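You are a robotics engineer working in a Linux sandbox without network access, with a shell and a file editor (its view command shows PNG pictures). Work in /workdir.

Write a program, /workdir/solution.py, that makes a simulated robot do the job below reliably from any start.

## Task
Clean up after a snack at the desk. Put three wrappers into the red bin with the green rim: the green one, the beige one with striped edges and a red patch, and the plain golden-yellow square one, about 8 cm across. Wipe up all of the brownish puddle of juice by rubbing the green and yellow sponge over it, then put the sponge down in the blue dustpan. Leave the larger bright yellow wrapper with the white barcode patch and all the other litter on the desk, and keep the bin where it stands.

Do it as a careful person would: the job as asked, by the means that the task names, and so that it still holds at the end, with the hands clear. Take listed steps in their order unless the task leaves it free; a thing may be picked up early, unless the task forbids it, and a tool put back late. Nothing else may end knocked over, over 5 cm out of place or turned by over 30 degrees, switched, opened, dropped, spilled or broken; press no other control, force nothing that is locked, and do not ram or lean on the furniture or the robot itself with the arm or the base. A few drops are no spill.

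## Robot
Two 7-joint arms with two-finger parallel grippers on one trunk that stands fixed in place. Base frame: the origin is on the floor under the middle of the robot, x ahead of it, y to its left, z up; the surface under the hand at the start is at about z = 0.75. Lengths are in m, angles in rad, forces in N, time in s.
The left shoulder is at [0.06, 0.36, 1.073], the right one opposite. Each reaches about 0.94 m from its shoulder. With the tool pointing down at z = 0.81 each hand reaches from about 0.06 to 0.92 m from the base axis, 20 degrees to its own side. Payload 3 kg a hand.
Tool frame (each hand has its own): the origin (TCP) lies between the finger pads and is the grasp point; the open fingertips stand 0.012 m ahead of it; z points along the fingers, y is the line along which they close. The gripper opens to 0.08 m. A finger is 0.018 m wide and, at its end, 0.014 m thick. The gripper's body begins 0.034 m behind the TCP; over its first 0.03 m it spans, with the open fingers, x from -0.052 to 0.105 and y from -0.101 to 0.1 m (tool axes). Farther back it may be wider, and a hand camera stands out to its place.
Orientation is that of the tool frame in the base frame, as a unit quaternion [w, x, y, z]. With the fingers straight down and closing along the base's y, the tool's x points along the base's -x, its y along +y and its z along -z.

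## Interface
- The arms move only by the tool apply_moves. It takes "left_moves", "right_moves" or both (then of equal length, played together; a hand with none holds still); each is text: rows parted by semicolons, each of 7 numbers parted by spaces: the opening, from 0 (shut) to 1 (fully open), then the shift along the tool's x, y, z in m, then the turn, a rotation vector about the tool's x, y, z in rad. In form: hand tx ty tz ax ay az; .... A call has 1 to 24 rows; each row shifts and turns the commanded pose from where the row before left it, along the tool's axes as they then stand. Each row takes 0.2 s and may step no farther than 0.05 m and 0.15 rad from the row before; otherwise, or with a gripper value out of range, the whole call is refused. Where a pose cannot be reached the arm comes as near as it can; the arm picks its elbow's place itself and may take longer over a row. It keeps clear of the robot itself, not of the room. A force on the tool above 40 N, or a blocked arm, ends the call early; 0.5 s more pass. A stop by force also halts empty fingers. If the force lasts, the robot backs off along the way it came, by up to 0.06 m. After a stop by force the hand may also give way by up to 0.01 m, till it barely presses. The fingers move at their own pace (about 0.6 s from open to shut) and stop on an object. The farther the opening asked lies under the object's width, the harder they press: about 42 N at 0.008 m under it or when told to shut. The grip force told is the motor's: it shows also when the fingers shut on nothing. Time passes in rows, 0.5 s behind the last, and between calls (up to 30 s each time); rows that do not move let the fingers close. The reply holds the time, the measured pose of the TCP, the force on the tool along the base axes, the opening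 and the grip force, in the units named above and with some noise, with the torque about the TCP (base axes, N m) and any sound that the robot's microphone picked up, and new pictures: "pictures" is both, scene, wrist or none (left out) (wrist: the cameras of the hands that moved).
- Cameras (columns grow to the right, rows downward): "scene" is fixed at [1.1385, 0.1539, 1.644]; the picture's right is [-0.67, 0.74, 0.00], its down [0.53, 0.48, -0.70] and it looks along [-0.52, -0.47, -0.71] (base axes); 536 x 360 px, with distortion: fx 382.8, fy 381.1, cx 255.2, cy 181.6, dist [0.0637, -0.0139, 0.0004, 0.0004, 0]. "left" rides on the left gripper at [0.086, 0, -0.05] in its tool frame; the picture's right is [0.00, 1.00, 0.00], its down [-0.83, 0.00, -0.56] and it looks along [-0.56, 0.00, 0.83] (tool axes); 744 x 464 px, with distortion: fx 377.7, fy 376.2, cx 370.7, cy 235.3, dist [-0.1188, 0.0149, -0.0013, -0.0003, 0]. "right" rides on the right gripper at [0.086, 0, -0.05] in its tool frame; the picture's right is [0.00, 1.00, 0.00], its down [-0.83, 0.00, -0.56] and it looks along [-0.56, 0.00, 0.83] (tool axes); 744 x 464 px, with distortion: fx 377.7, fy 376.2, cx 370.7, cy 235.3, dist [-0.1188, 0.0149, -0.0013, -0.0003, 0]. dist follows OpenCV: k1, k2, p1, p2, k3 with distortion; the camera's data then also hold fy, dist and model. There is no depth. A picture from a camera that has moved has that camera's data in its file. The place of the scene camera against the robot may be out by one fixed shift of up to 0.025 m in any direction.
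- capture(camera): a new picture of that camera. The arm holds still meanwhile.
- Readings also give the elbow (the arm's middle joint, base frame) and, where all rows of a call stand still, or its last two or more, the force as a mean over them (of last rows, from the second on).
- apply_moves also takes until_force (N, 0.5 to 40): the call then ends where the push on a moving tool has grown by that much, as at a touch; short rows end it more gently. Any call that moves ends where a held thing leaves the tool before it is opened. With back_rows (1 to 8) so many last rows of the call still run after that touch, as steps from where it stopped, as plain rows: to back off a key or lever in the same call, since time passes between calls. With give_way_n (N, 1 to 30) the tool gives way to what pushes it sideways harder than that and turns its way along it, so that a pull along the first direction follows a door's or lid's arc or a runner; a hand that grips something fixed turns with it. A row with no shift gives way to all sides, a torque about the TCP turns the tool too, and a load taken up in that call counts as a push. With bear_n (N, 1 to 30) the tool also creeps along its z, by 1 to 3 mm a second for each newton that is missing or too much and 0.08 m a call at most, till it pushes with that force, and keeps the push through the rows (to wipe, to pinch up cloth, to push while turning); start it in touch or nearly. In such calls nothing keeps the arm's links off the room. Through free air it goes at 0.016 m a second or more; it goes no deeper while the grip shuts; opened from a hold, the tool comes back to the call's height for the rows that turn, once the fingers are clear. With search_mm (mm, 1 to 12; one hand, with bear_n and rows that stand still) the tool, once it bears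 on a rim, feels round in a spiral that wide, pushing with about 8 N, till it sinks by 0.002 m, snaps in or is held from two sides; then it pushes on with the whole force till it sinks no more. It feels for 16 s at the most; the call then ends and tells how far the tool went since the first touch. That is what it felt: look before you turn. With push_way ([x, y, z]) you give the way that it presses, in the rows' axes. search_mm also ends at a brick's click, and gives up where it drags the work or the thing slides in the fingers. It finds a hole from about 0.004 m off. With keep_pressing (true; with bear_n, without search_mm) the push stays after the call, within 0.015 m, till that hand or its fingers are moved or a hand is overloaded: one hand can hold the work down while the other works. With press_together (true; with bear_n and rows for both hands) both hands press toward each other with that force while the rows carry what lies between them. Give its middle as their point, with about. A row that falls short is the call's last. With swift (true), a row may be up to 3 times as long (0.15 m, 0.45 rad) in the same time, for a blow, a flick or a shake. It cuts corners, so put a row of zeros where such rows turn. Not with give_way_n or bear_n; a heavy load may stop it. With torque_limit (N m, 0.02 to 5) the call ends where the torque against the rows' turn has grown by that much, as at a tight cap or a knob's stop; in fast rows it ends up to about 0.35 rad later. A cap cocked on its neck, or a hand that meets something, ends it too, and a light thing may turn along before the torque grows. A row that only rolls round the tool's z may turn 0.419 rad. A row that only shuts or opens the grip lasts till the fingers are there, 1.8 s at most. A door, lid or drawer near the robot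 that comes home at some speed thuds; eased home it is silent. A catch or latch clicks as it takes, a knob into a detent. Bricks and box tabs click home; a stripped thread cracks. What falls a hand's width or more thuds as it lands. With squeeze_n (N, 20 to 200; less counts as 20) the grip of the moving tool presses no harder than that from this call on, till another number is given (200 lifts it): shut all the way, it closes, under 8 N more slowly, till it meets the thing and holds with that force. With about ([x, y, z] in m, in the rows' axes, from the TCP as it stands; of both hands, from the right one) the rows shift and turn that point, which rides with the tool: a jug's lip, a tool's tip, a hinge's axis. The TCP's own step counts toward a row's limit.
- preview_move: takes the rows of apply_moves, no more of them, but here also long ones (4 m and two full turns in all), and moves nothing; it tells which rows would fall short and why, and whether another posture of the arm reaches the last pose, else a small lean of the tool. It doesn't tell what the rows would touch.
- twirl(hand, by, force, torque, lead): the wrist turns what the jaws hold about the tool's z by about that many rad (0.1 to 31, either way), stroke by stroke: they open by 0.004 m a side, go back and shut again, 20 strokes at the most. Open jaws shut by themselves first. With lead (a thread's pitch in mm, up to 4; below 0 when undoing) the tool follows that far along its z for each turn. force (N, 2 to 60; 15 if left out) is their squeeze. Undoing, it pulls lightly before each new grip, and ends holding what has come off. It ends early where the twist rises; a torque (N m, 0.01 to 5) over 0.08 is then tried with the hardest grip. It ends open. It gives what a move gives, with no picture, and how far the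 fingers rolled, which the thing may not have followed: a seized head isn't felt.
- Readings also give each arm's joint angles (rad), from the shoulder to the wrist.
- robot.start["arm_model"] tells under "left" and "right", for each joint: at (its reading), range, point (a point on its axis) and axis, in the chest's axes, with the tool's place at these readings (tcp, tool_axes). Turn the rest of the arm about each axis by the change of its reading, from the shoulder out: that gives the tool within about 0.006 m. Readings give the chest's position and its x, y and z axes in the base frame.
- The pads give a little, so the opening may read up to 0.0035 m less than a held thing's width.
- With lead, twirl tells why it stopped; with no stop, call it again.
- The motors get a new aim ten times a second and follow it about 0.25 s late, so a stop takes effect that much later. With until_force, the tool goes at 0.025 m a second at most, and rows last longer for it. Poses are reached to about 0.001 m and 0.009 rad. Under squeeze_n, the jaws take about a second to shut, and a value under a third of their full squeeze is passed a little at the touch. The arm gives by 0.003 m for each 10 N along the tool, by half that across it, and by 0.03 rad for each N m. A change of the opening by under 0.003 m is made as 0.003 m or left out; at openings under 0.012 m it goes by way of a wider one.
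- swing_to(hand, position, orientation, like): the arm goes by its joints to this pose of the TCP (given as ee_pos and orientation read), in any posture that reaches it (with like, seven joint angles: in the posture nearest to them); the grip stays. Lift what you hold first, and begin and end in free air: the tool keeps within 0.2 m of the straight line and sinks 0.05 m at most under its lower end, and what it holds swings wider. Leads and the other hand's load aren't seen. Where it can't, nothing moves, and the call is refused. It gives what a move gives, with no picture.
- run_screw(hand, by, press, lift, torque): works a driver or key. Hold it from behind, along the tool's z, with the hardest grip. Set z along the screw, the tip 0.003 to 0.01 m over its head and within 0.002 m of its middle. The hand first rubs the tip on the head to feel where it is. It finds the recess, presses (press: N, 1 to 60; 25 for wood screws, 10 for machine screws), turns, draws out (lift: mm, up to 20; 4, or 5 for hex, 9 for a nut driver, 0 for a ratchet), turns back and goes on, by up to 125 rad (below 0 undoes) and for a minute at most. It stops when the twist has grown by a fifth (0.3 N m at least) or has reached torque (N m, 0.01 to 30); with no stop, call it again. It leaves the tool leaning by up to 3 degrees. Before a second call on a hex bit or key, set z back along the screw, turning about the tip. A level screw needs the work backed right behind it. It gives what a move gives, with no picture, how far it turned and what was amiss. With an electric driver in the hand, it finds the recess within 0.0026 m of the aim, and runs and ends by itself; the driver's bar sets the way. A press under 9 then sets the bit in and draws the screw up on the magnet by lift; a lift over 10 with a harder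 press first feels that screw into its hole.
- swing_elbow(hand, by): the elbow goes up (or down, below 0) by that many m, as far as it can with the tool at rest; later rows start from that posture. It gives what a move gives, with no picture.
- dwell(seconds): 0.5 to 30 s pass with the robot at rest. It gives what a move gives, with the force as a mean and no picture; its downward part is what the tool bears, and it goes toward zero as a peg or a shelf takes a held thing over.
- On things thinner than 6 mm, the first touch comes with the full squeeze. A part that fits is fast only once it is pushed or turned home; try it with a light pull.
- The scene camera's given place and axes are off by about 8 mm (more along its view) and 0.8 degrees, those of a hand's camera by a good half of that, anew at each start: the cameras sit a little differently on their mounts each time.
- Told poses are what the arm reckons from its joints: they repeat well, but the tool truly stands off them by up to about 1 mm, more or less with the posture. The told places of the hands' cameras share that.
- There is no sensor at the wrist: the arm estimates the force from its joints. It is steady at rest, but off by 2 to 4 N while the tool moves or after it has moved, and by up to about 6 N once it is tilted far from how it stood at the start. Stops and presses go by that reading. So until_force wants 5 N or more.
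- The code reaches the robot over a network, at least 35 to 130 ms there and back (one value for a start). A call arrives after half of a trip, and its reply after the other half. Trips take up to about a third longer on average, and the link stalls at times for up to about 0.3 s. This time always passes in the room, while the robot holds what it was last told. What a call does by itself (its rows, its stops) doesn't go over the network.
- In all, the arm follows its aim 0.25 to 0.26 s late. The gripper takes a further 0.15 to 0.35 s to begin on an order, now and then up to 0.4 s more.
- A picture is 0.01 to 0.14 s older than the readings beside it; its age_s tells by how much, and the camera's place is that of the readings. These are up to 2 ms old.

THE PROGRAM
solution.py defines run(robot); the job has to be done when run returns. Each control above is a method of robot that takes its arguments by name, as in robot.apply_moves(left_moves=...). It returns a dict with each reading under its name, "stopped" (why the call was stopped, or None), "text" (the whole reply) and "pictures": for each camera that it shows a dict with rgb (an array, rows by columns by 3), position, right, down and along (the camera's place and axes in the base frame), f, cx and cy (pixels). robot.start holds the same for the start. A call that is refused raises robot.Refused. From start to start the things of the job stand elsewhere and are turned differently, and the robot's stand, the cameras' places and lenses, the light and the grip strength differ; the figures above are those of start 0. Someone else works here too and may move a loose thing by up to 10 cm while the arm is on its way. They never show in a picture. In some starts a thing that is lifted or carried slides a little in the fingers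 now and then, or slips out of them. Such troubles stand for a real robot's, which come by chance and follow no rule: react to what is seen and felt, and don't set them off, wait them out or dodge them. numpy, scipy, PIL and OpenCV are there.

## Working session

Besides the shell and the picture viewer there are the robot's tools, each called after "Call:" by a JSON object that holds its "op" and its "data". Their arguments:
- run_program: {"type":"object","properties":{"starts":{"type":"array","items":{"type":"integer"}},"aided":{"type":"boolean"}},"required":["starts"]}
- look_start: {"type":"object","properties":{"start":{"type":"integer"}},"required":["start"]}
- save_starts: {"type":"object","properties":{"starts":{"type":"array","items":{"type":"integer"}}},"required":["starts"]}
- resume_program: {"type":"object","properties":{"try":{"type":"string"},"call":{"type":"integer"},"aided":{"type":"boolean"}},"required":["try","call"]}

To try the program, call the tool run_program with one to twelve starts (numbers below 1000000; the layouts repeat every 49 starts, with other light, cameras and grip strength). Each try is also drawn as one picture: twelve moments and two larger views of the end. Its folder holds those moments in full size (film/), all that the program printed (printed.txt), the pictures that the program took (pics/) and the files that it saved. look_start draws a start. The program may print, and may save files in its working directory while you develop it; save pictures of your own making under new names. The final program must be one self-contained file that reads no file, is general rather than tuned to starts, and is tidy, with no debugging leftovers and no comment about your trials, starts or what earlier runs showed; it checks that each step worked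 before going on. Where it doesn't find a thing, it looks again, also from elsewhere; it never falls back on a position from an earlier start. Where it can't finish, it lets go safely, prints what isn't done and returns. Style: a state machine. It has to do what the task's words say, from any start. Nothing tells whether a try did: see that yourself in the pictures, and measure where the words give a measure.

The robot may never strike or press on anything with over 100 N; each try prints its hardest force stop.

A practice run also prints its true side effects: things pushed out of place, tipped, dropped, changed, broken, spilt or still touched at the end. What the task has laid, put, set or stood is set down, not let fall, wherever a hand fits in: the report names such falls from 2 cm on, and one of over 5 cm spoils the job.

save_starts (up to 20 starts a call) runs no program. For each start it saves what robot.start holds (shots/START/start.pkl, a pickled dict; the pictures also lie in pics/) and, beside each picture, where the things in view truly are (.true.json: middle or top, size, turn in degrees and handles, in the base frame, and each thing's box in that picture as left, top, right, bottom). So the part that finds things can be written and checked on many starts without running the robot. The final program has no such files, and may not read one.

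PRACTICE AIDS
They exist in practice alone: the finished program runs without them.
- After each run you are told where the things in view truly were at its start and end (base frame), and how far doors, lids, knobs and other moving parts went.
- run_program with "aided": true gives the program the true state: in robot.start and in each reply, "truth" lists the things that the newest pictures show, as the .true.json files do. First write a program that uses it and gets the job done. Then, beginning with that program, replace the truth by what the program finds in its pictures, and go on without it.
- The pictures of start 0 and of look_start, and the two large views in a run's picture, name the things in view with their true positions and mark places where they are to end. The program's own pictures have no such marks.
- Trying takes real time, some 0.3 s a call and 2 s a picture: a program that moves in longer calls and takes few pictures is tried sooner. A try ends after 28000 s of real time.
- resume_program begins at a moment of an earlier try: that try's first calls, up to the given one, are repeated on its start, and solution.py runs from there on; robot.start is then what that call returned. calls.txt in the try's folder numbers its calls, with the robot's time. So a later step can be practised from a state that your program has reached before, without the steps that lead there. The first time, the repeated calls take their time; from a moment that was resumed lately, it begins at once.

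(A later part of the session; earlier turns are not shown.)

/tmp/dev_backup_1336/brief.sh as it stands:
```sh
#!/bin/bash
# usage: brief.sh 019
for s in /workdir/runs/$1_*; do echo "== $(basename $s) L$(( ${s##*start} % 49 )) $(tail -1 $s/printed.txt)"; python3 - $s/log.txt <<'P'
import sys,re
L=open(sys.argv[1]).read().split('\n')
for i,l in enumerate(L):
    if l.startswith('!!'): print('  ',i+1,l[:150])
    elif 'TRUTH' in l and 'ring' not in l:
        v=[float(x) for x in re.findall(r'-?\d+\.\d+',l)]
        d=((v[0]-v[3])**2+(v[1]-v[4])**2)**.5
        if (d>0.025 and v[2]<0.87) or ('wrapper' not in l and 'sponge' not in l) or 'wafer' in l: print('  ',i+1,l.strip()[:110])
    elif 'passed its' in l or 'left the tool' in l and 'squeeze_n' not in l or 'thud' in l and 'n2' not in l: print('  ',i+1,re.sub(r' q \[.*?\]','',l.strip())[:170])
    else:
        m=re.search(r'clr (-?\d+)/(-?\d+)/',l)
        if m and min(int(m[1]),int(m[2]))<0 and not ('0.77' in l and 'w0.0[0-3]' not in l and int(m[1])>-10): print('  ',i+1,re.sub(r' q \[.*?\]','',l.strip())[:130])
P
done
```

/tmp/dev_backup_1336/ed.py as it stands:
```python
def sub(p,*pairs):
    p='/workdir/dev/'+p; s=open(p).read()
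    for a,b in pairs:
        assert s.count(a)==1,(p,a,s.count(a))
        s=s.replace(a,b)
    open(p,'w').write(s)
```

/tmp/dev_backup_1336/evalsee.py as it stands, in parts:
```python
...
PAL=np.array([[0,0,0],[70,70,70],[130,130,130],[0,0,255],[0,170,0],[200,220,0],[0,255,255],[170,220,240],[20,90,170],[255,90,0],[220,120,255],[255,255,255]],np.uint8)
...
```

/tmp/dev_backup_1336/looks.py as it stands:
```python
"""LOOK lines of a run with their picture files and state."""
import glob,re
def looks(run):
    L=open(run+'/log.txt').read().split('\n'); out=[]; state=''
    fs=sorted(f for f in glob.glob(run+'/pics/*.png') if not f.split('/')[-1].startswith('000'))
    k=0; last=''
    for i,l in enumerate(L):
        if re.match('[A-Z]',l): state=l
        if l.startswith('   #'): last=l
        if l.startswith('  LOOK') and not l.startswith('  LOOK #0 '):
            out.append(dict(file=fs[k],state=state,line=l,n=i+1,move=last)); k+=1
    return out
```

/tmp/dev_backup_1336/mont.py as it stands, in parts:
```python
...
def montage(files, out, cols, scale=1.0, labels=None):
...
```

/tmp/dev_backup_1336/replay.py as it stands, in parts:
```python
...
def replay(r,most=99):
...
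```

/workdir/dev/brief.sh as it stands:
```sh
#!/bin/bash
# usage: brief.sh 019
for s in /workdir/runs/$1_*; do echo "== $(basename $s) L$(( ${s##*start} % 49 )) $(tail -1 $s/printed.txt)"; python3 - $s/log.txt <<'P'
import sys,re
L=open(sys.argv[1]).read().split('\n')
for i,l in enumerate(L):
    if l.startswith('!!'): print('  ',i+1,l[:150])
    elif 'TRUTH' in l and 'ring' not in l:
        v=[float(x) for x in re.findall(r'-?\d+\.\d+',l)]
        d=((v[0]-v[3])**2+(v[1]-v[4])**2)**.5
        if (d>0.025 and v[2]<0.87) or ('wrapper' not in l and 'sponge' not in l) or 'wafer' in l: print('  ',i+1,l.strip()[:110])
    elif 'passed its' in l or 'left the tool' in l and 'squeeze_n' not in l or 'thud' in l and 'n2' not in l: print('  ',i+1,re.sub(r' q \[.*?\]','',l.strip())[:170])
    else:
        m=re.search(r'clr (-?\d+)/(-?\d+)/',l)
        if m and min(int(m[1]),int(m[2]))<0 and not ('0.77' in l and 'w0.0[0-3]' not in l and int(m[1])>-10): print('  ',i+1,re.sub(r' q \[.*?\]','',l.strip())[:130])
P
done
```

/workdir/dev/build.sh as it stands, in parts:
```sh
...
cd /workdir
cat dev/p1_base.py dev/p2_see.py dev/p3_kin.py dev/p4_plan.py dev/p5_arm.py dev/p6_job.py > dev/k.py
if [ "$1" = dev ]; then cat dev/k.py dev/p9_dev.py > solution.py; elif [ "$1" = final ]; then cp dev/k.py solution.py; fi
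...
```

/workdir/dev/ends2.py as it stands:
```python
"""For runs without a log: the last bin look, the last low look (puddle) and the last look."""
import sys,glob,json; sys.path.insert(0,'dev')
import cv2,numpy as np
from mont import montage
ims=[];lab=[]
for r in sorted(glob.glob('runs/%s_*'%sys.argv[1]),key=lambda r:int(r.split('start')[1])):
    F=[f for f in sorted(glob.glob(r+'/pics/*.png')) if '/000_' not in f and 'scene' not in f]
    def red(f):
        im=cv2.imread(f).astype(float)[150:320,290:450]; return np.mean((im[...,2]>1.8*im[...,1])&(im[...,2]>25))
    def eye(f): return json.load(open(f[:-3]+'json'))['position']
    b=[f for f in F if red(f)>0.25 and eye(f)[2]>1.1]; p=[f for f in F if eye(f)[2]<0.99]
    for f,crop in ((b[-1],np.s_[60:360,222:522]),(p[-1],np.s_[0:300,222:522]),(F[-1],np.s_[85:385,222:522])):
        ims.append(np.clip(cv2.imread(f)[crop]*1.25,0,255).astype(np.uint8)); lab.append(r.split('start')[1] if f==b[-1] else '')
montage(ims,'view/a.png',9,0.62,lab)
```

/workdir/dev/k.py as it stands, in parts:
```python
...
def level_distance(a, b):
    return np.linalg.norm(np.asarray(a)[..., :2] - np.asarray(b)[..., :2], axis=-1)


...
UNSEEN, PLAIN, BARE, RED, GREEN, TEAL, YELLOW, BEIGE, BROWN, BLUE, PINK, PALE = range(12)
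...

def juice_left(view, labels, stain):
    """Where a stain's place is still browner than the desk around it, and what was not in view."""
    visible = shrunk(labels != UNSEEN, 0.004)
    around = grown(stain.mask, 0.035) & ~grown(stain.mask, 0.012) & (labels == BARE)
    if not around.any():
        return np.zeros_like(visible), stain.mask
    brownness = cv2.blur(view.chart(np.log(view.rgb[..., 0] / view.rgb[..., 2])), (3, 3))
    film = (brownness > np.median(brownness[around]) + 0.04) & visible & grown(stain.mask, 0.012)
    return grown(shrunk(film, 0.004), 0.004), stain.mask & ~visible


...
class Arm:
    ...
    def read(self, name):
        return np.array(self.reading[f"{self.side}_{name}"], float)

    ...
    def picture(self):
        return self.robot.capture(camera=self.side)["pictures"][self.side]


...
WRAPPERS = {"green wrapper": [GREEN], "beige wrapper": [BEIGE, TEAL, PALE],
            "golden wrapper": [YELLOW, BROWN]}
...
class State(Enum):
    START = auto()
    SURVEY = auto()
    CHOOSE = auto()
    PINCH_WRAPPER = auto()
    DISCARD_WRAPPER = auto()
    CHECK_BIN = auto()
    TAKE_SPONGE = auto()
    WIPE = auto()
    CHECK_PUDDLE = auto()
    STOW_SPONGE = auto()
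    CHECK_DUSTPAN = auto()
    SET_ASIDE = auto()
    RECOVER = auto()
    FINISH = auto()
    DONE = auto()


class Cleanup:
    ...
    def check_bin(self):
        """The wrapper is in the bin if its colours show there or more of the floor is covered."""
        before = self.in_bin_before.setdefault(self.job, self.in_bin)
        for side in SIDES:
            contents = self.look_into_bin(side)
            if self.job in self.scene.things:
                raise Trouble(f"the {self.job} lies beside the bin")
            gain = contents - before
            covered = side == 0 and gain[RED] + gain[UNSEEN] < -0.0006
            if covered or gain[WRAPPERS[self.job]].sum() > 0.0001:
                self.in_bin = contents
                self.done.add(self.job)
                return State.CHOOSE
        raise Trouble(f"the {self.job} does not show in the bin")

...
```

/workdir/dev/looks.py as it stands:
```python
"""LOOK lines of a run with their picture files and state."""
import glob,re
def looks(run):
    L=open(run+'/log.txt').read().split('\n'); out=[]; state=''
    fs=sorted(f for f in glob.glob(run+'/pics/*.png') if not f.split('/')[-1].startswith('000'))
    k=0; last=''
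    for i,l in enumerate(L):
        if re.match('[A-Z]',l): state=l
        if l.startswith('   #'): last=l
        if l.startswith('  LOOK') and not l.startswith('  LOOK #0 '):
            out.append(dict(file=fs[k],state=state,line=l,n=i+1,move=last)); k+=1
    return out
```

```bash
cd /workdir; dev/brief.sh 037 | grep -v "CHECK_BIN\|check_bin"; sed -n 1,62p runs/037_start4974/log.txt | sed 's/ q \[[^]]*\]//' | cut -c1-170; python3 - <<'EOF'
import sys; sys.path.insert(0,'dev')
from replay import *
ims=[];lab=[]
for l,sc,v,seen in replay('runs/037_start4974',8):
    if 'CHECK_BIN' in l['state'] or len(ims)==0 and 'bin' in seen and v.eye[2]>1.1 and level_distance(v.eye,seen['bin'].centre)<0.12:
        c=np.s_[60:360,222:522]; ims+=[v.picture['rgb'][:,:,::-1][c],PAL[v.labels][c]]; lab+=[l['line'][:11],'']
montage(ims,'view/a.png',4,1.3,lab)
EOF
```

```text
== 037_start4906 L6 t=251 calls=106 cpu=31
   73 #42 t93.8 l n15 [0.630 0.324 0.764 -1.773 0.000 -0.010] F [1 1 -1] w0.0800 g0 clr 48/99/99 {'until_force': 5} stopped in row 9: passed its limit at 40 N
== 037_start4928 L28 t=199 calls=92 cpu=24
== 037_start4929 L29 t=186 calls=87 cpu=24
   109 #65 t131.0 r n2 [0.570 -0.211 0.800 -1.152 0.073 -0.304] F [0 -1 -1] w0.0265 g13 clr 15/73/73  stopped in row 2: the held thing left the tool
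== 037_start4931 L31 t=200 calls=93 cpu=25
   145 #89 t192.8 r n2 [0.688 -0.526 0.780 -0.207 0.314 -0.067] F [0 0 1] w0.0744 g0 clr 20/-1/32
== 037_start4936 L36 t=188 calls=85 cpu=23
== 037_start4939 L39 t=177 calls=82 cpu=23
== 037_start4942 L42 t=189 calls=88 cpu=24
== 037_start4955 L6 t=195 calls=86 cpu=24
== 037_start4969 L20 t=200 calls=88 cpu=23
== 037_start4971 L22 t=196 calls=85 cpu=23
== 037_start4974 L25 t=544 calls=254 cpu=82
== 037_start5004 L6 t=196 calls=86 cpu=23
START None t0
  LOOK #0 right eye [0.36 -0.45 1.30] | rail0.904, bin[0.679 -0.250], dustpan[0.863 -0.546], sponge[0.507 -0.217], green[0.592 -0.080], large[0.417 -0.386] part
  LOOK #0 left eye [0.53 0.06 1.23] | rail0.904, bin[0.676 -0.247] part, tumbler[0.930 -0.080] part, green[0.591 -0.076], beige[0.757 -0.053]
   #1 t4.8 l n13 [0.381 0.432 1.199 -0.000 0.000 0.000] F [-2 1 1] w0.0800 g0 clr 99/99/99  
SURVEY None t5
  plan_look r cost 0.0 [0.591 -0.222 1.291 0.079 0.106 0.002] {'ahead': 0.105, 'aside': -0.006, 'further': 0.996} 0.2s
   #2 t8.0 r n8 [0.591 -0.223 1.292 0.076 0.106 0.006] F [-2 -2 -2] w0.0800 g0 clr 99/99/99  
  LOOK #3 right eye [0.50 -0.23 1.34] | rail0.898, bin[0.676 -0.248], tumbler[0.932 -0.082], dustpan[0.860 -0.543]
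  plan_look r cost 0.1 [0.677 -0.247 1.135 0.086 -0.437 -0.040] {'ahead': -0.438, 'aside': -0.002, 'further': 0.977} 0.3s
   #4 t11.8 r n6 [0.678 -0.246 1.136 0.086 -0.436 -0.045] F [1 -3 2] w0.0800 g0 clr 99/99/99  
  LOOK #5 right eye [0.62 -0.25 1.22] | rail0.898, bin[0.677 -0.249], dustpan[0.857 -0.543] part, sponge[0.508 -0.217] part
  DEBUG [0.0, 0.0, 0.0, 181.4, 0.0, 0.0, 0.0, 0.0, 0.0, 0.0, 0.0, 0.0]
PINCH_WRAPPER green wrapper t12
  plan_pinch r cost 0.1 [0.591 -0.074 0.764 -0.537 0.026 -0.015] {'lean': 0.03, 'ahead': -0.0, 'aside': 0.002} 0.4s
  plan_hover r cost 0.1 [0.587 -0.072 0.875 -0.537 0.026 -0.015] {'x': -0.004, 'y': 0.002, 'z': 0.111} 0.2s
   #6 t15.8 r n9 [0.582 -0.108 1.006 -0.537 0.025 -0.013] F [0 -2 0] w0.0800 g0 clr 61/99/99  
   #7 t17.2 r n4 [0.587 -0.072 0.875 -0.535 0.023 -0.015] F [2 -3 0] w0.0800 g0 clr 29/99/99  
  LOOK #8 right eye [0.51 -0.03 0.92] | rail0.898, sponge[0.505 -0.215] part, green[0.591 -0.076], beige[0.750 -0.077] part
  plan_pinch r cost 0.1 [0.591 -0.076 0.764 -0.550 0.029 -0.018] {'lean': 0.034, 'ahead': 0.0, 'aside': 0.001} 0.3s
   #9 t19.6 r n5 [0.591 -0.075 0.789 -0.551 0.030 -0.019] F [1 -4 1] w0.0800 g0 clr 23/42/45  
   #10 t22.2 r n15 [0.591 -0.076 0.764 -0.551 0.029 -0.021] F [0 -2 1] w0.0800 g0 clr 22/32/35 {'until_force': 5} stopped in row 10: touch
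   #11 t26.7 r n2 [0.591 -0.076 0.764 -0.549 0.026 -0.020] F [1 -4 3] w0.0016 g20 clr 22/30/34 {'bear_n': 4, 'squeeze_n': 20} 
   #12 t27.7 r n2 [0.591 -0.075 0.788 -0.551 0.028 -0.020] F [0 -3 -1] w0.0016 g19 clr 23/42/44  
DISCARD_WRAPPER green wrapper t28
  plan_look r cost 0.1 [0.736 -0.249 1.120 0.022 -0.236 0.006] {'ahead': -0.236, 'aside': 0.011, 'further': 0.989} 0.2s
   #13 t32.3 r n17 [0.590 -0.078 1.120 -0.549 0.028 -0.018] F [-0 -1 -1] w0.0015 g19 clr 99/99/99  
   #14 t34.4 r n7 [0.735 -0.249 1.120 0.022 -0.237 0.005] F [-1 -2 2] w0.0015 g20 clr 99/99/99  
  LOOK #15 right eye [0.66 -0.25 1.19] | rail0.898, bin[0.678 -0.248] part, tumbler[0.920 -0.081] part, dustpan[0.859 -0.545]
  plan_drop r cost 0.2 [0.678 -0.250 0.936 -0.387 0.021 -0.004] {'ahead': 0.021, 'aside': 0.005, 'x': 0.001, 'y': -0.002, 'z': -0.044} 0.3s
   #16 t36.9 r n6 [0.679 -0.250 1.015 -0.389 0.020 0.000] F [1 -2 -0] w0.0015 g19 clr 92/99/99  
   #17 t41.1 r n18 [0.679 -0.250 0.937 -0.387 0.028 -0.003] F [1 -2 2] w0.0015 g20 clr 17/99/99 {'until_force': 12} 
   #18 t42.9 r n2 [0.679 -0.250 0.937 -0.387 0.028 -0.003] F [1 -2 2] w0.0795 g0 clr 17/99/99  
   #19 t44.4 r n4 [0.679 -0.249 0.996 -0.387 0.027 -0.005] F [0 -3 1] w0.0795 g0 clr 52/99/99  
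CHECK_BIN green wrapper t44
  plan_look r cost 0.1 [0.680 -0.253 1.136 0.061 -0.447 -0.010] {'ahead': -0.446, 'aside': 0.017, 'further': 0.98} 0.3s
   #20 t46.9 r n8 [0.680 -0.253 1.137 0.064 -0.447 -0.014] F [1 -2 -1] w0.0795 g0 clr 99/99/99  
  LOOK #21 right eye [0.63 -0.26 1.22] | rail0.898, bin[0.677 -0.249], dustpan[0.857 -0.544] part, sponge[0.507 -0.217] part
  DEBUG [0.0, 0.4, 0.0, 181.0, 0.0, 0.0, 0.0, 0.0, 0.0, 0.0, 0.0, 0.0]
  plan_look r cost 0.1 [0.682 -0.229 1.141 0.704 -0.354 -0.356] {'ahead': -0.5, 'aside': -0.042, 'further': 0.995} 0.3s
   #22 t50.0 r n8 [0.683 -0.229 1.141 0.706 -0.357 -0.353] F [1 -2 2] w0.0795 g0 clr 99/99/99  
  LOOK #23 right eye [0.64 -0.26 1.23] | rail0.898, bin[0.676 -0.250], dustpan[0.859 -0.546], golden[0.253 -0.058], beige[0.774 -0.038] part, puddle[0.353 -0.229]
  DEBUG [0.0, 2.7, 0.0, 177.9, 0.0, 0.0, 0.0, 0.0, 0.8, 0.0, 0.0, 0.0]
  plan_look r cost 0.2 [0.688 -0.265 1.140 -0.347 -0.455 0.213] {'ahead': -0.5, 'aside': 0.045, 'further': 0.991} 0.3s
   #24 t54.1 r n13 [0.687 -0.265 1.140 -0.353 -0.453 0.212] F [2 -2 -1] w0.0795 g0 clr 99/99/99  
  LOOK #25 right eye [0.64 -0.25 1.23] | rail0.898, bin[0.677 -0.249], large[0.418 -0.381], beige[0.773 -0.038] part
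  DEBUG [0.0, 0.2, 0.0, 181.2, 0.0, 0.0, 0.0, 0.0, 0.0, 0.0, 0.0, 0.0]
!! TROUBLE check_bin Trouble('the green wrapper does not show in the bin')
RECOVER green wrapper t54
   #26 t55.8 r n2 [0.687 -0.265 1.140 -0.351 -0.453 0.210] F [1 -3 -1] w0.0795 g0 clr 99/99/99  
   #27 t57.0 r n3 [0.688 -0.266 1.170 -0.353 -0.451 0.210] F [2 -2 -1] w0.0795 g0 clr 99/99/99  
SURVEY green wrapper t57
  plan_look r cost 0.1 [0.639 -0.351 1.293 0.675 0.081 0.069] {'ahead': 0.106, 'aside': 0.004, 'further': 1.0} 0.3s
   #28 t60.5 r n13 [0.638 -0.352 1.292 0.678 0.080 0.073] F [2 -3 -0] w0.0795 g0 clr 99/99/99  
  LOOK #29 right eye [0.57 -0.41 1.34] | rail0.898, bin[0.677 -0.251], tumbler[0.929 -0.081], dustpan[0.858 -0.545] part
PINCH_WRAPPER green wrapper t60
  plan_look r cost 0.0 [0.691 -0.239 1.018 0.696 -0.382 -0.322] {'ahead': -0.5, 'aside': -0.002, 'further': 0.987} 0.4s
   #30 t64.9 r n9 [0.691 -0.239 1.019 0.690 -0.384 -0.316] F [2 -2 2] w0.0795 g0 clr 66/99/99  
  LOOK #31 right eye [0.65 -0.27 1.11] | rail0.898, bin[0.677 -0.251] part, dustpan[0.858 -0.548] part, puddle[0.363 -0.209] part
  plan_look r cost 0.1 [0.694 -0.248 1.022 0.093 -0.498 -0.047] {'ahead': -0.5, 'aside': -0.0, 'further': 0.997} 0.3s
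   #32 t67.8 r n7 [0.695 -0.248 1.021 0.099 -0.497 -0.051] F [1 -1 2] w0.0795 g0 clr 68/99/99  
  LOOK #33 right eye [0.64 -0.25 1.11] | rail0.898, bin[0.677 -0.249] part, dustpan[0.857 -0.545] part
  plan_look r cost 0.1 [0.501 -0.098 1.163 0.998 -0.270 -0.421] {'ahead': -0.5, 'aside': -0.002, 'further': 1.001} 0.3s
```

View /workdir/view/a.png

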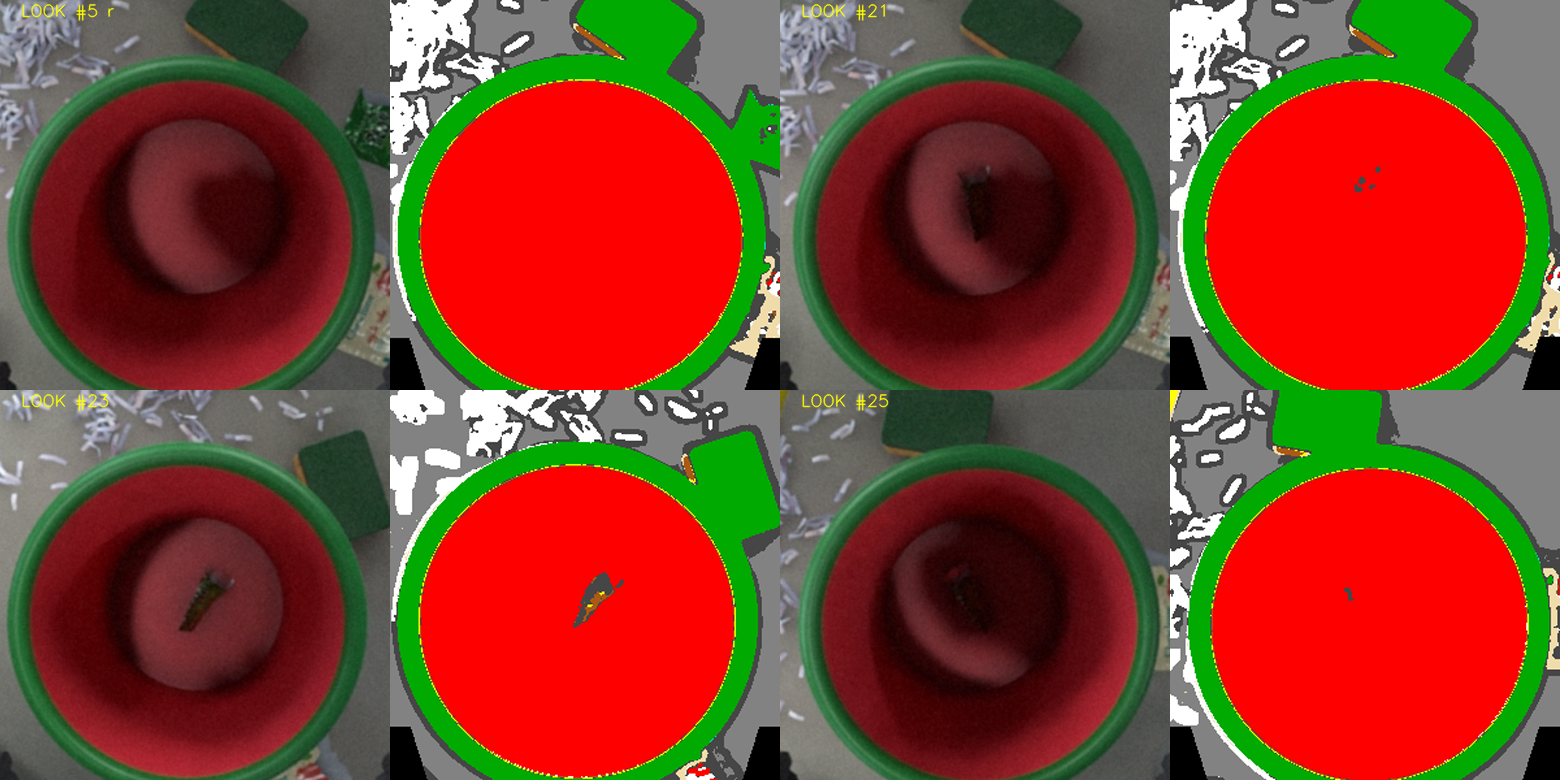

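```bash
cd /workdir; python3 - <<'EOF'
import glob,re,numpy as np
E=[];G=[]
for f in sorted(glob.glob('runs/0[23]*_*/log.txt')):
    L=open(f).read().split('\n'); state=''; D=[]
    for l in L:
        if re.match('[A-Z]',l): state=l
        if l.startswith('  DEBUG ['): D.append((state,np.array(eval(l[8:]))))
    if not D or len(D[0][1])!=12 or not D[0][0].startswith('SURVEY'): continue
    o=lambda c:c.sum()-c[3]-c[0]
    E.append((o(D[0][1]),D[0][1][0],f))
    if len(D)>3 and not any('INJECT' in l for l in L): G.append((o(D[1][1]),D[1][1][4],o(D[2][1])-o(D[1][1]),D[2][1][[7,5,11]].sum()-D[1][1][[7,5,11]].sum(),o(D[3][1])-o(D[2][1]),D[3][1][[6,8]].sum()-D[2][1][[6,8]].sum(),f))
print(len(E)); print([(round(e[0],1),round(e[1],1),e[2][5:19]) for e in sorted(E)[::-1][:8]])
A=np.array([g[:6] for g in G]); print(len(G)); print(np.round(np.percentile(A,[0,2,5,25,50,100],axis=0),1))
for g in sorted(G)[:6]: print(np.round(g[:6],1),g[6])
EOF
sed -n '60,135p' runs/037_start4906/log.txt | sed 's/ q \[[^]]*\]//' | cut -c1-150
```

```text
72
[(np.float64(0.1), np.float64(0.0), '035_start719/l'), (np.float64(0.0), np.float64(0.0), '037_start5004/'), (np.float64(0.0), np.float64(0.0), '037_start4974/'), (np.float64(0.0), np.float64(0.0), '037_start4971/'), (np.float64(0.0), np.float64(0.0), '037_start4969/'), (np.float64(0.0), np.float64(0.0), '037_start4955/'), (np.float64(0.0), np.float64(0.0), '037_start4942/'), (np.float64(0.0), np.float64(0.0), '037_start4939/')]
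50
[[  0.4   0.    1.    0.  -10.9  -0.8]
 [  7.4   0.    2.4   1.8  -9.3   0.1]
 [  8.7   1.3   3.2   2.3  -4.7   1.2]
 [ 12.1   3.6   7.6   5.4   1.5   7. ]
 [ 14.1   5.6  10.2   6.5   3.7   9.5]
 [ 17.1   9.8  21.3  13.8  14.2  14.7]]
[ 0.4  0.   3.1  0.  -3.3 -0.8] runs/037_start4974/log.txt
[ 7.5  1.1  5.9  5.8  8.4 12.4] runs/031_start703/log.txt
[ 8.6  4.1 10.7  7.3 -3.7  6.3] runs/037_start4955/log.txt
[ 8.9  0.  15.1  8.7  7.5  3.2] runs/032_start2481/log.txt
[10.2  4.5 15.8 12.4 -9.3 10.9] runs/032_start2456/log.txt
[10.2  1.9 10.5  8.   7.   8.9] runs/032_start2470/log.txt
   #36 t81.5 l n5 [0.904 0.060 1.032 -0.557 0.598 -0.124] F [1 2 -4] w0.0800 g0 clr 68/99/99  
CHECK_BIN beige wrapper t82
  plan_look l cost 1.7 [0.821 0.071 1.134 -1.768 0.484 0.380] {'ahead': -0.468, 'aside': 0.4, 'further': 1.032} 0.3s
   #37 t85.3 l n14 [0.821 0.071 1.134 -1.770 0.486 0.379] F [2 -0 -2] w0.0800 g0 clr 99/99/99  
  LOOK #38 left eye [0.81 0.13 1.21] | rail1.158, bin[0.928 0.050], dustpan[0.949 -0.212] part, sponge[0.723 0.124], puddle[0.602 0.070]
  DEBUG [0.0, 6.6, 0.0, 157.2, 2.9, 0.9, 0.0, 7.2, 4.2, 0.0, 0.0, 2.0]
PINCH_WRAPPER golden wrapper t85
  plan_pinch l cost 0.0 [0.630 0.323 0.764 -1.766 -0.000 -0.001] {'lean': 0.001, 'ahead': 0.0, 'aside': -0.0} 0.3s
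  plan_hover l cost 0.0 [0.630 0.323 0.874 -1.766 -0.000 -0.001] {'x': 0.0, 'y': 0.0, 'z': 0.11} 0.2s
   #39 t89.5 l n12 [0.629 0.323 0.874 -1.768 0.001 -0.004] F [1 1 0] w0.0800 g0 clr 99/99/99  
  LOOK #40 left eye [0.64 0.41 0.92] | rail1.158, golden[0.630 0.323]
  plan_pinch l cost 0.0 [0.630 0.323 0.764 -1.776 -0.002 -0.009] {'lean': 0.009, 'ahead': 0.001, 'aside': 0.0} 0.3s
   #41 t91.5 l n3 [0.630 0.322 0.789 -1.773 -0.006 -0.008] F [-0 2 -2] w0.0800 g0 clr 73/99/99  
   #42 t93.8 l n15 [0.630 0.324 0.764 -1.773 0.000 -0.010] F [1 1 -1] w0.0800 g0 clr 48/99/99 {'until_force': 5} stopped in row 9: passed its limit at
   #43 t98.7 l n2 [0.632 0.324 0.764 -1.775 0.002 -0.012] F [1 1 3] w0.0016 g21 clr 47/99/99 {'bear_n': 4, 'squeeze_n': 20} 
   #44 t99.8 l n2 [0.631 0.324 0.787 -1.775 -0.003 -0.013] F [1 1 -3] w0.0015 g21 clr 70/99/99  
DISCARD_WRAPPER golden wrapper t100
  plan_look l cost 1.3 [0.851 0.073 1.140 -0.528 0.431 -0.140] {'ahead': 0.443, 'aside': 0.096, 'further': 1.106} 0.2s
   #45 t103.4 l n14 [0.850 0.072 1.141 -0.527 0.433 -0.136] F [2 1 -2] w0.0013 g21 clr 99/99/99  
  LOOK #46 left eye [0.77 0.12 1.14] | rail1.158, bin[0.928 0.053] part, dustpan[0.956 -0.208] part
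  plan_drop l cost 2.3 [0.909 0.056 0.974 -0.688 0.597 -0.198] {'ahead': 0.586, 'aside': 0.226, 'x': -0.004, 'y': -0.0, 'z': -0.001} 0.3s
   #47 t105.8 l n4 [0.909 0.056 1.054 -0.691 0.598 -0.200] F [2 -1 -1] w0.0013 g21 clr 86/99/99  
   #48 t110.0 l n18 [0.909 0.056 0.974 -0.689 0.600 -0.200] F [2 -0 -1] w0.0013 g22 clr 20/99/99 {'until_force': 12} 
   #49 t111.8 l n2 [0.908 0.055 0.974 -0.682 0.601 -0.198] F [1 -0 -1] w0.0800 g0 clr 21/99/99  
   #50 t113.2 l n4 [0.908 0.054 1.034 -0.682 0.599 -0.197] F [0 -1 -2] w0.0800 g0 clr 69/99/99  
CHECK_BIN golden wrapper t113
  plan_look l cost 1.7 [0.806 0.097 1.151 -1.416 0.356 0.312] {'ahead': -0.254, 'aside': 0.4, 'further': 1.101} 0.2s
   #51 t116.1 l n10 [0.806 0.098 1.151 -1.419 0.355 0.318] F [2 0 -1] w0.0800 g0 clr 99/99/99  
  LOOK #52 left eye [0.77 0.16 1.21] | rail1.154, bin[0.929 0.049], tumbler[1.187 0.214], dustpan[0.951 -0.213] part, sponge[0.724 0.124], large[0.666
  DEBUG [0.0, 3.5, 0.0, 168.2, 2.3, 0.5, 2.0, 2.1, 2.3, 0.0, 0.0, 0.2]
  plan_look l cost 1.2 [0.833 0.107 1.139 1.117 0.143 -0.620] {'ahead': -0.495, 'aside': -0.4, 'further': 1.048} 0.3s
   #53 t122.7 l n24 [0.830 0.106 1.140 0.838 0.165 -0.520] F [2 -0 -2] w0.0800 g0 clr 99/99/99  
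   #54 t123.9 l n3 [0.833 0.106 1.139 1.118 0.143 -0.616] F [2 1 -1] w0.0800 g0 clr 99/99/99  
  LOOK #55 left eye [0.79 0.07 1.21] | rail1.154, bin[0.929 0.054], dustpan[0.951 -0.209] part, sponge[0.725 0.128], large[0.670 -0.080] part, puddle[
  DEBUG [0.0, 6.9, 0.0, 152.2, 2.4, 0.9, 3.1, 3.6, 12.0, 0.0, 0.0, 0.4]
TAKE_SPONGE puddle t124
   #56 t128.6 l n17 [0.381 0.434 1.198 -0.006 0.002 -0.002] F [1 2 -3] w0.0800 g0 clr 99/99/99  
  plan_look r cost 0.7 [0.816 -0.224 1.037 0.052 -0.017 0.034] {'ahead': -0.015, 'aside': 0.035, 'further': 1.068} 0.4s
   #57 t132.7 r n15 [0.816 -0.225 1.036 0.054 -0.017 0.032] F [0 1 -0] w0.0800 g0 clr 99/99/99  
  LOOK #58 right eye [0.73 -0.23 1.08] | rail1.154, dustpan[0.954 -0.219]
  plan_look r cost 0.2 [0.597 0.062 1.025 0.520 -0.354 -0.178] {'ahead': -0.395, 'aside': 0.022, 'further': 1.005} 0.3s
   #59 t136.4 r n11 [0.598 0.062 1.026 0.515 -0.349 -0.177] F [0 0 1] w0.0800 g0 clr 99/99/99  
  LOOK #60 right eye [0.54 0.03 1.09] | rail1.154, dustpan[0.954 -0.219] part, sponge[0.724 0.125], large[0.670 -0.087], puddle[0.601 0.068]
  plan_sponge_grip r cost 4.6 [0.728 0.120 0.776 1.658 0.208 0.335] {'lean': 0.315, 'offset': 0.007, 'roll': -0.236} 0.3s
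  plan_sponge_grip l cost 0.2 [0.723 0.139 0.776 -1.288 0.102 -0.307] {'lean': 0.323, 'offset': 0.013, 'roll': 0.012} 0.3s
   #61 t144.6 r n17 [0.381 -0.433 1.201 0.000 -0.008 0.002] F [-1 1 0] w0.0800 g0 clr 99/99/99  
  plan_hover l cost 0.2 [0.721 0.151 0.873 -1.288 0.102 -0.307] {'x': -0.002, 'y': 0.012, 'z': 0.097} 0.2s
   #62 t148.7 l n16 [0.721 0.151 0.874 -1.287 0.100 -0.311] F [0 2 -1] w0.0800 g0 clr 48/99/99  
  LOOK #63 left eye [0.69 0.24 0.89] | rail1.154, dustpan[0.940 -0.184] part, sponge[0.724 0.125], large[0.680 -0.082], puddle[0.605 0.078]
  plan_sponge_grip l cost 0.0 [0.720 0.139 0.776 -1.308 0.078 -0.314] {'lean': 0.323, 'offset': 0.014, 'roll': -0.006} 0.3s
   #64 t151.2 l n4 [0.721 0.139 0.800 -1.311 0.082 -0.309] F [-1 1 1] w0.0800 g0 clr 5/99/99  
   #65 t153.2 l n7 [0.719 0.138 0.776 -1.302 0.081 -0.314] F [0 0 -0] w0.0800 g0 clr -6/99/99 {'until_force': 5} 
   #66 t155.2 l n2 [0.720 0.139 0.777 -1.301 0.075 -0.309] F [2 -0 2] w0.0347 g9 clr 1/99/99 {'squeeze_n': 200} 
   #67 t156.3 l n2 [0.720 0.139 0.801 -1.301 0.074 -0.311] F [2 -0 -1] w0.0345 g7 clr 42/99/99  
WIPE puddle t156
  plan_wipe l cost 0.7 [0.604 0.082 0.776 -1.762 -0.061 -0.317] {} 0.5s
  plan_hover l cost 0.1 [0.604 0.082 0.886 -1.762 -0.061 -0.317] {'x': 0.0, 'y': 0.0, 'z': 0.11} 0.2s
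   #68 t158.6 l n5 [0.603 0.084 0.885 -1.770 -0.057 -0.317] F [1 -0 -1] w0.0345 g8 clr 99/99/99  
   #69 t159.8 l n3 [0.605 0.081 0.801 -1.760 -0.058 -0.327] F [2 -1 -2] w0.0345 g8 clr 61/99/99  
   #70 t162.3 l n9 [0.604 0.083 0.775 -1.757 -0.062 -0.315] F [-0 1 3] w0.0348 g9 clr 37/99/99 {'until_force': 12} 
   #71 t167.7 l n24 [0.599 0.065 0.773 -1.767 -0.067 -0.315] F [-1 1 2] w0.0348 g9 clr 35/99/99  
   #72 t173.1 l n24 [0.602 0.064 0.774 -1.759 -0.057 -0.316] F [2 -0 3] w0.0348 g9 clr 35/99/99  
   #73 t178.5 l n24 [0.600 0.065 0.773 -1.757 -0.062 -0.315] F [-1 1 3] w0.0348 g9 clr 35/99/99  
   #74 t184.0 l n24 [0.602 0.065 0.774 -1.766 -0.060 -0.325] F [4 1 2] w0.0348 g9 clr 34/99/99  
   #75 t185.0 l n2 [0.600 0.064 0.796 -1.766 -0.066 -0.322] F [-0 2 -3] w0.0345 g8 clr 57/99/99  
CHECK_PUDDLE puddle t185
  plan_look l cost 0.1 [0.662 0.025 0.873 -0.612 -0.171 0.129] {'ahead': -0.214, 'aside': 0.007, 'further': 1.003} 0.3s
   #76 t188.5 l n13 [0.662 0.026 0.874 -0.613 -0.171 0.132] F [0 3 -3] w0.0345 g8 clr 53/99/99  
  LOOK #77 left eye [0.60 0.07 0.93] | rail1.154
  DEBUG (0, 15, 1033)
STOW_SPONGE sponge t188
SET_ASIDE sponge t188
  plan_set_aside l cost 0.6 [0.531 -0.031 0.776 0.636 0.260 0.192] {'x': -0.12, 'y': -0.049} 0.5s
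  plan_hover l cost 0.1 [0.531 -0.032 0.886 0.636 0.260 0.192] {'x': 0.0, 'y': -0.0, 'z': 0.11} 0.2s
   #78 t192.8 l n13 [0.531 -0.032 0.886 0.631 0.269 0.191] F [-0 0 -3] w0.0345 g8 clr 99/99/99  
   #79 t194.0 l n3 [0.530 -0.032 0.801 0.641 0.252 0.190] F [2 2 -1] w0.0345 g7 clr 63/99/99  
```

```bash
cd /workdir/dev; python3 - <<'EOF'
from ed import sub
sub('p6_job.py',('''        """The wrapper is in the bin if its colours show there or more of the floor is covered."""
        before = self.in_bin_before.setdefault(self.job, self.in_bin)
''','''        """The wrapper is in the bin if its colours show there or clearly more red is covered.

        What lay there before looks different from another side, so such a view must show more.
        """
        before = self.in_bin_before.setdefault(self.job, self.in_bin)
'''),('''            gain = contents - before
            covered = side == 0 and gain[RED] + gain[UNSEEN] < -0.0006
            if covered or gain[WRAPPERS[self.job]].sum() > 0.0001:
''','''            fuller = covered(contents) > (2.0 if side else 1.4) * covered(before) + 0.00003
            if fuller or (contents - before)[WRAPPERS[self.job]].sum() > 0.0001:
'''))
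sub('p2_see.py',('''def juice_left(''','''def covered(contents):
    """The area within the bin's mouth that is seen to be other than the bin's own red."""
    return contents.sum() - contents[RED] - contents[UNSEEN]


def juice_left('''))
EOF
cd /workdir; dev/build.sh dev; awk 'length>100' dev/k.py; python3 /tmp/hov.py 037; python3 dev/ends2.py 037
```

```text
49
```

View /workdir/view/a.png

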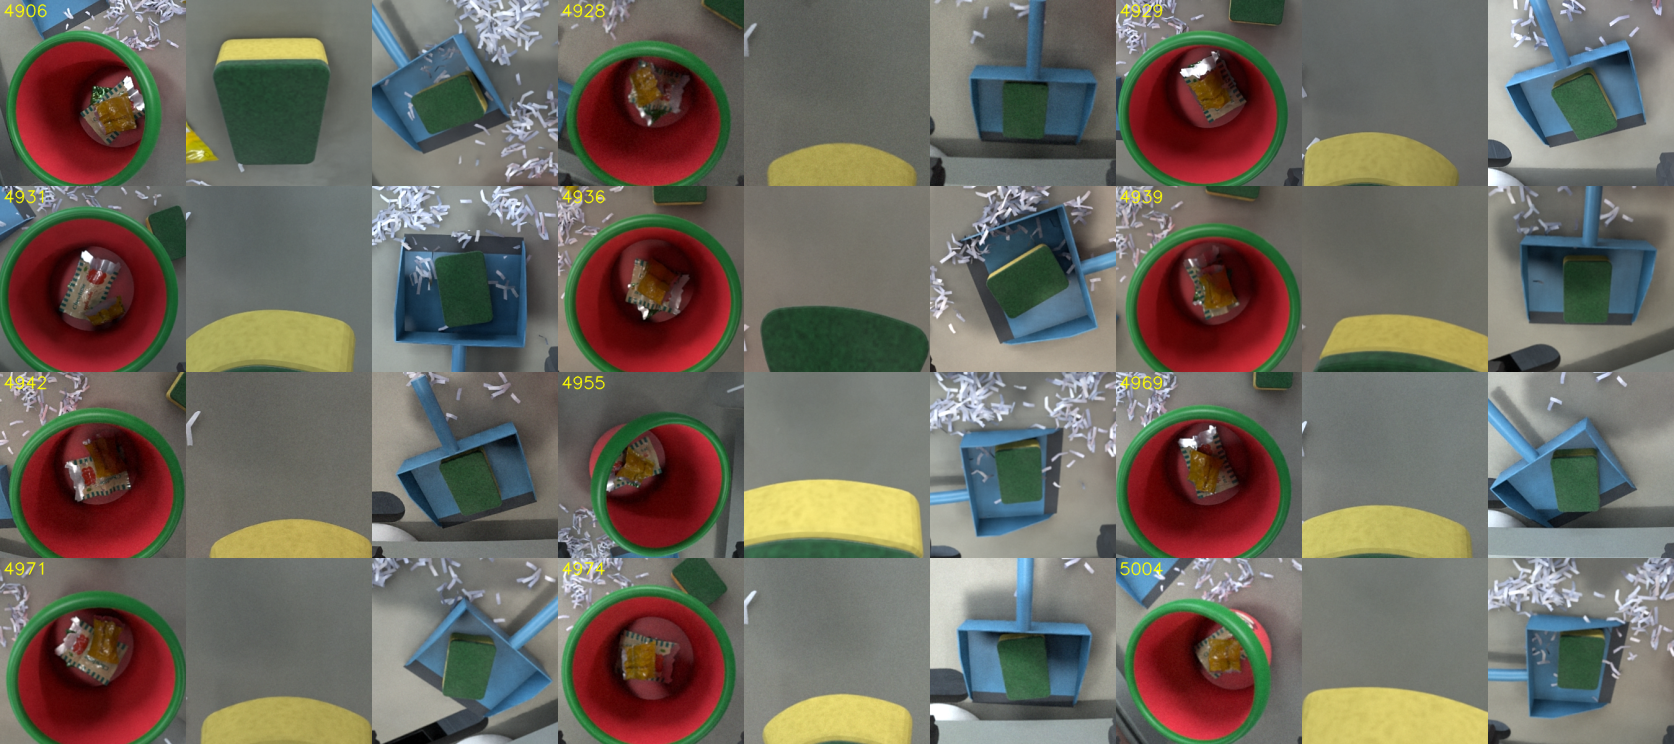

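```bash
cd /workdir; python3 - <<'EOF'
import glob,re,numpy as np
W={'green':[4],'beige':[7,5,11],'golden':[6,8]}
o=lambda c:c.sum()-c[3]-c[0]
n=0
for f in sorted(glob.glob('runs/03[2-7]_*/log.txt')):
    L=open(f).read().split('\n'); state=''; blocks=[]
    if any('INJECT' in l for l in L): continue
    for l in L:
        if re.match('[A-Z]',l): state=l; blocks.append([state,[]])
        if l.startswith('  DEBUG ['): blocks[-1][1].append(np.array(eval(l[8:])))
    blocks=[b for b in blocks if b[1]]; before=blocks[0][1][0]; done=set()
    for st,cs in blocks[1:]:
        name=st.split()[1]
        if name in done: continue
        ok=[o(c)>(2 if k else 1.4)*o(before)+0.3 or (c-before)[W[name]].sum()>1 for k,c in enumerate(cs)]
        n+=1
        if not ok[0]: print(f,name,ok)
        if any(ok): before=cs[ok.index(True)]; done.add(name)
print(n)
EOF
```

```text
runs/037_start4906/log.txt golden [np.False_, np.True_]
runs/037_start4931/log.txt golden [np.False_, np.True_]
108
```

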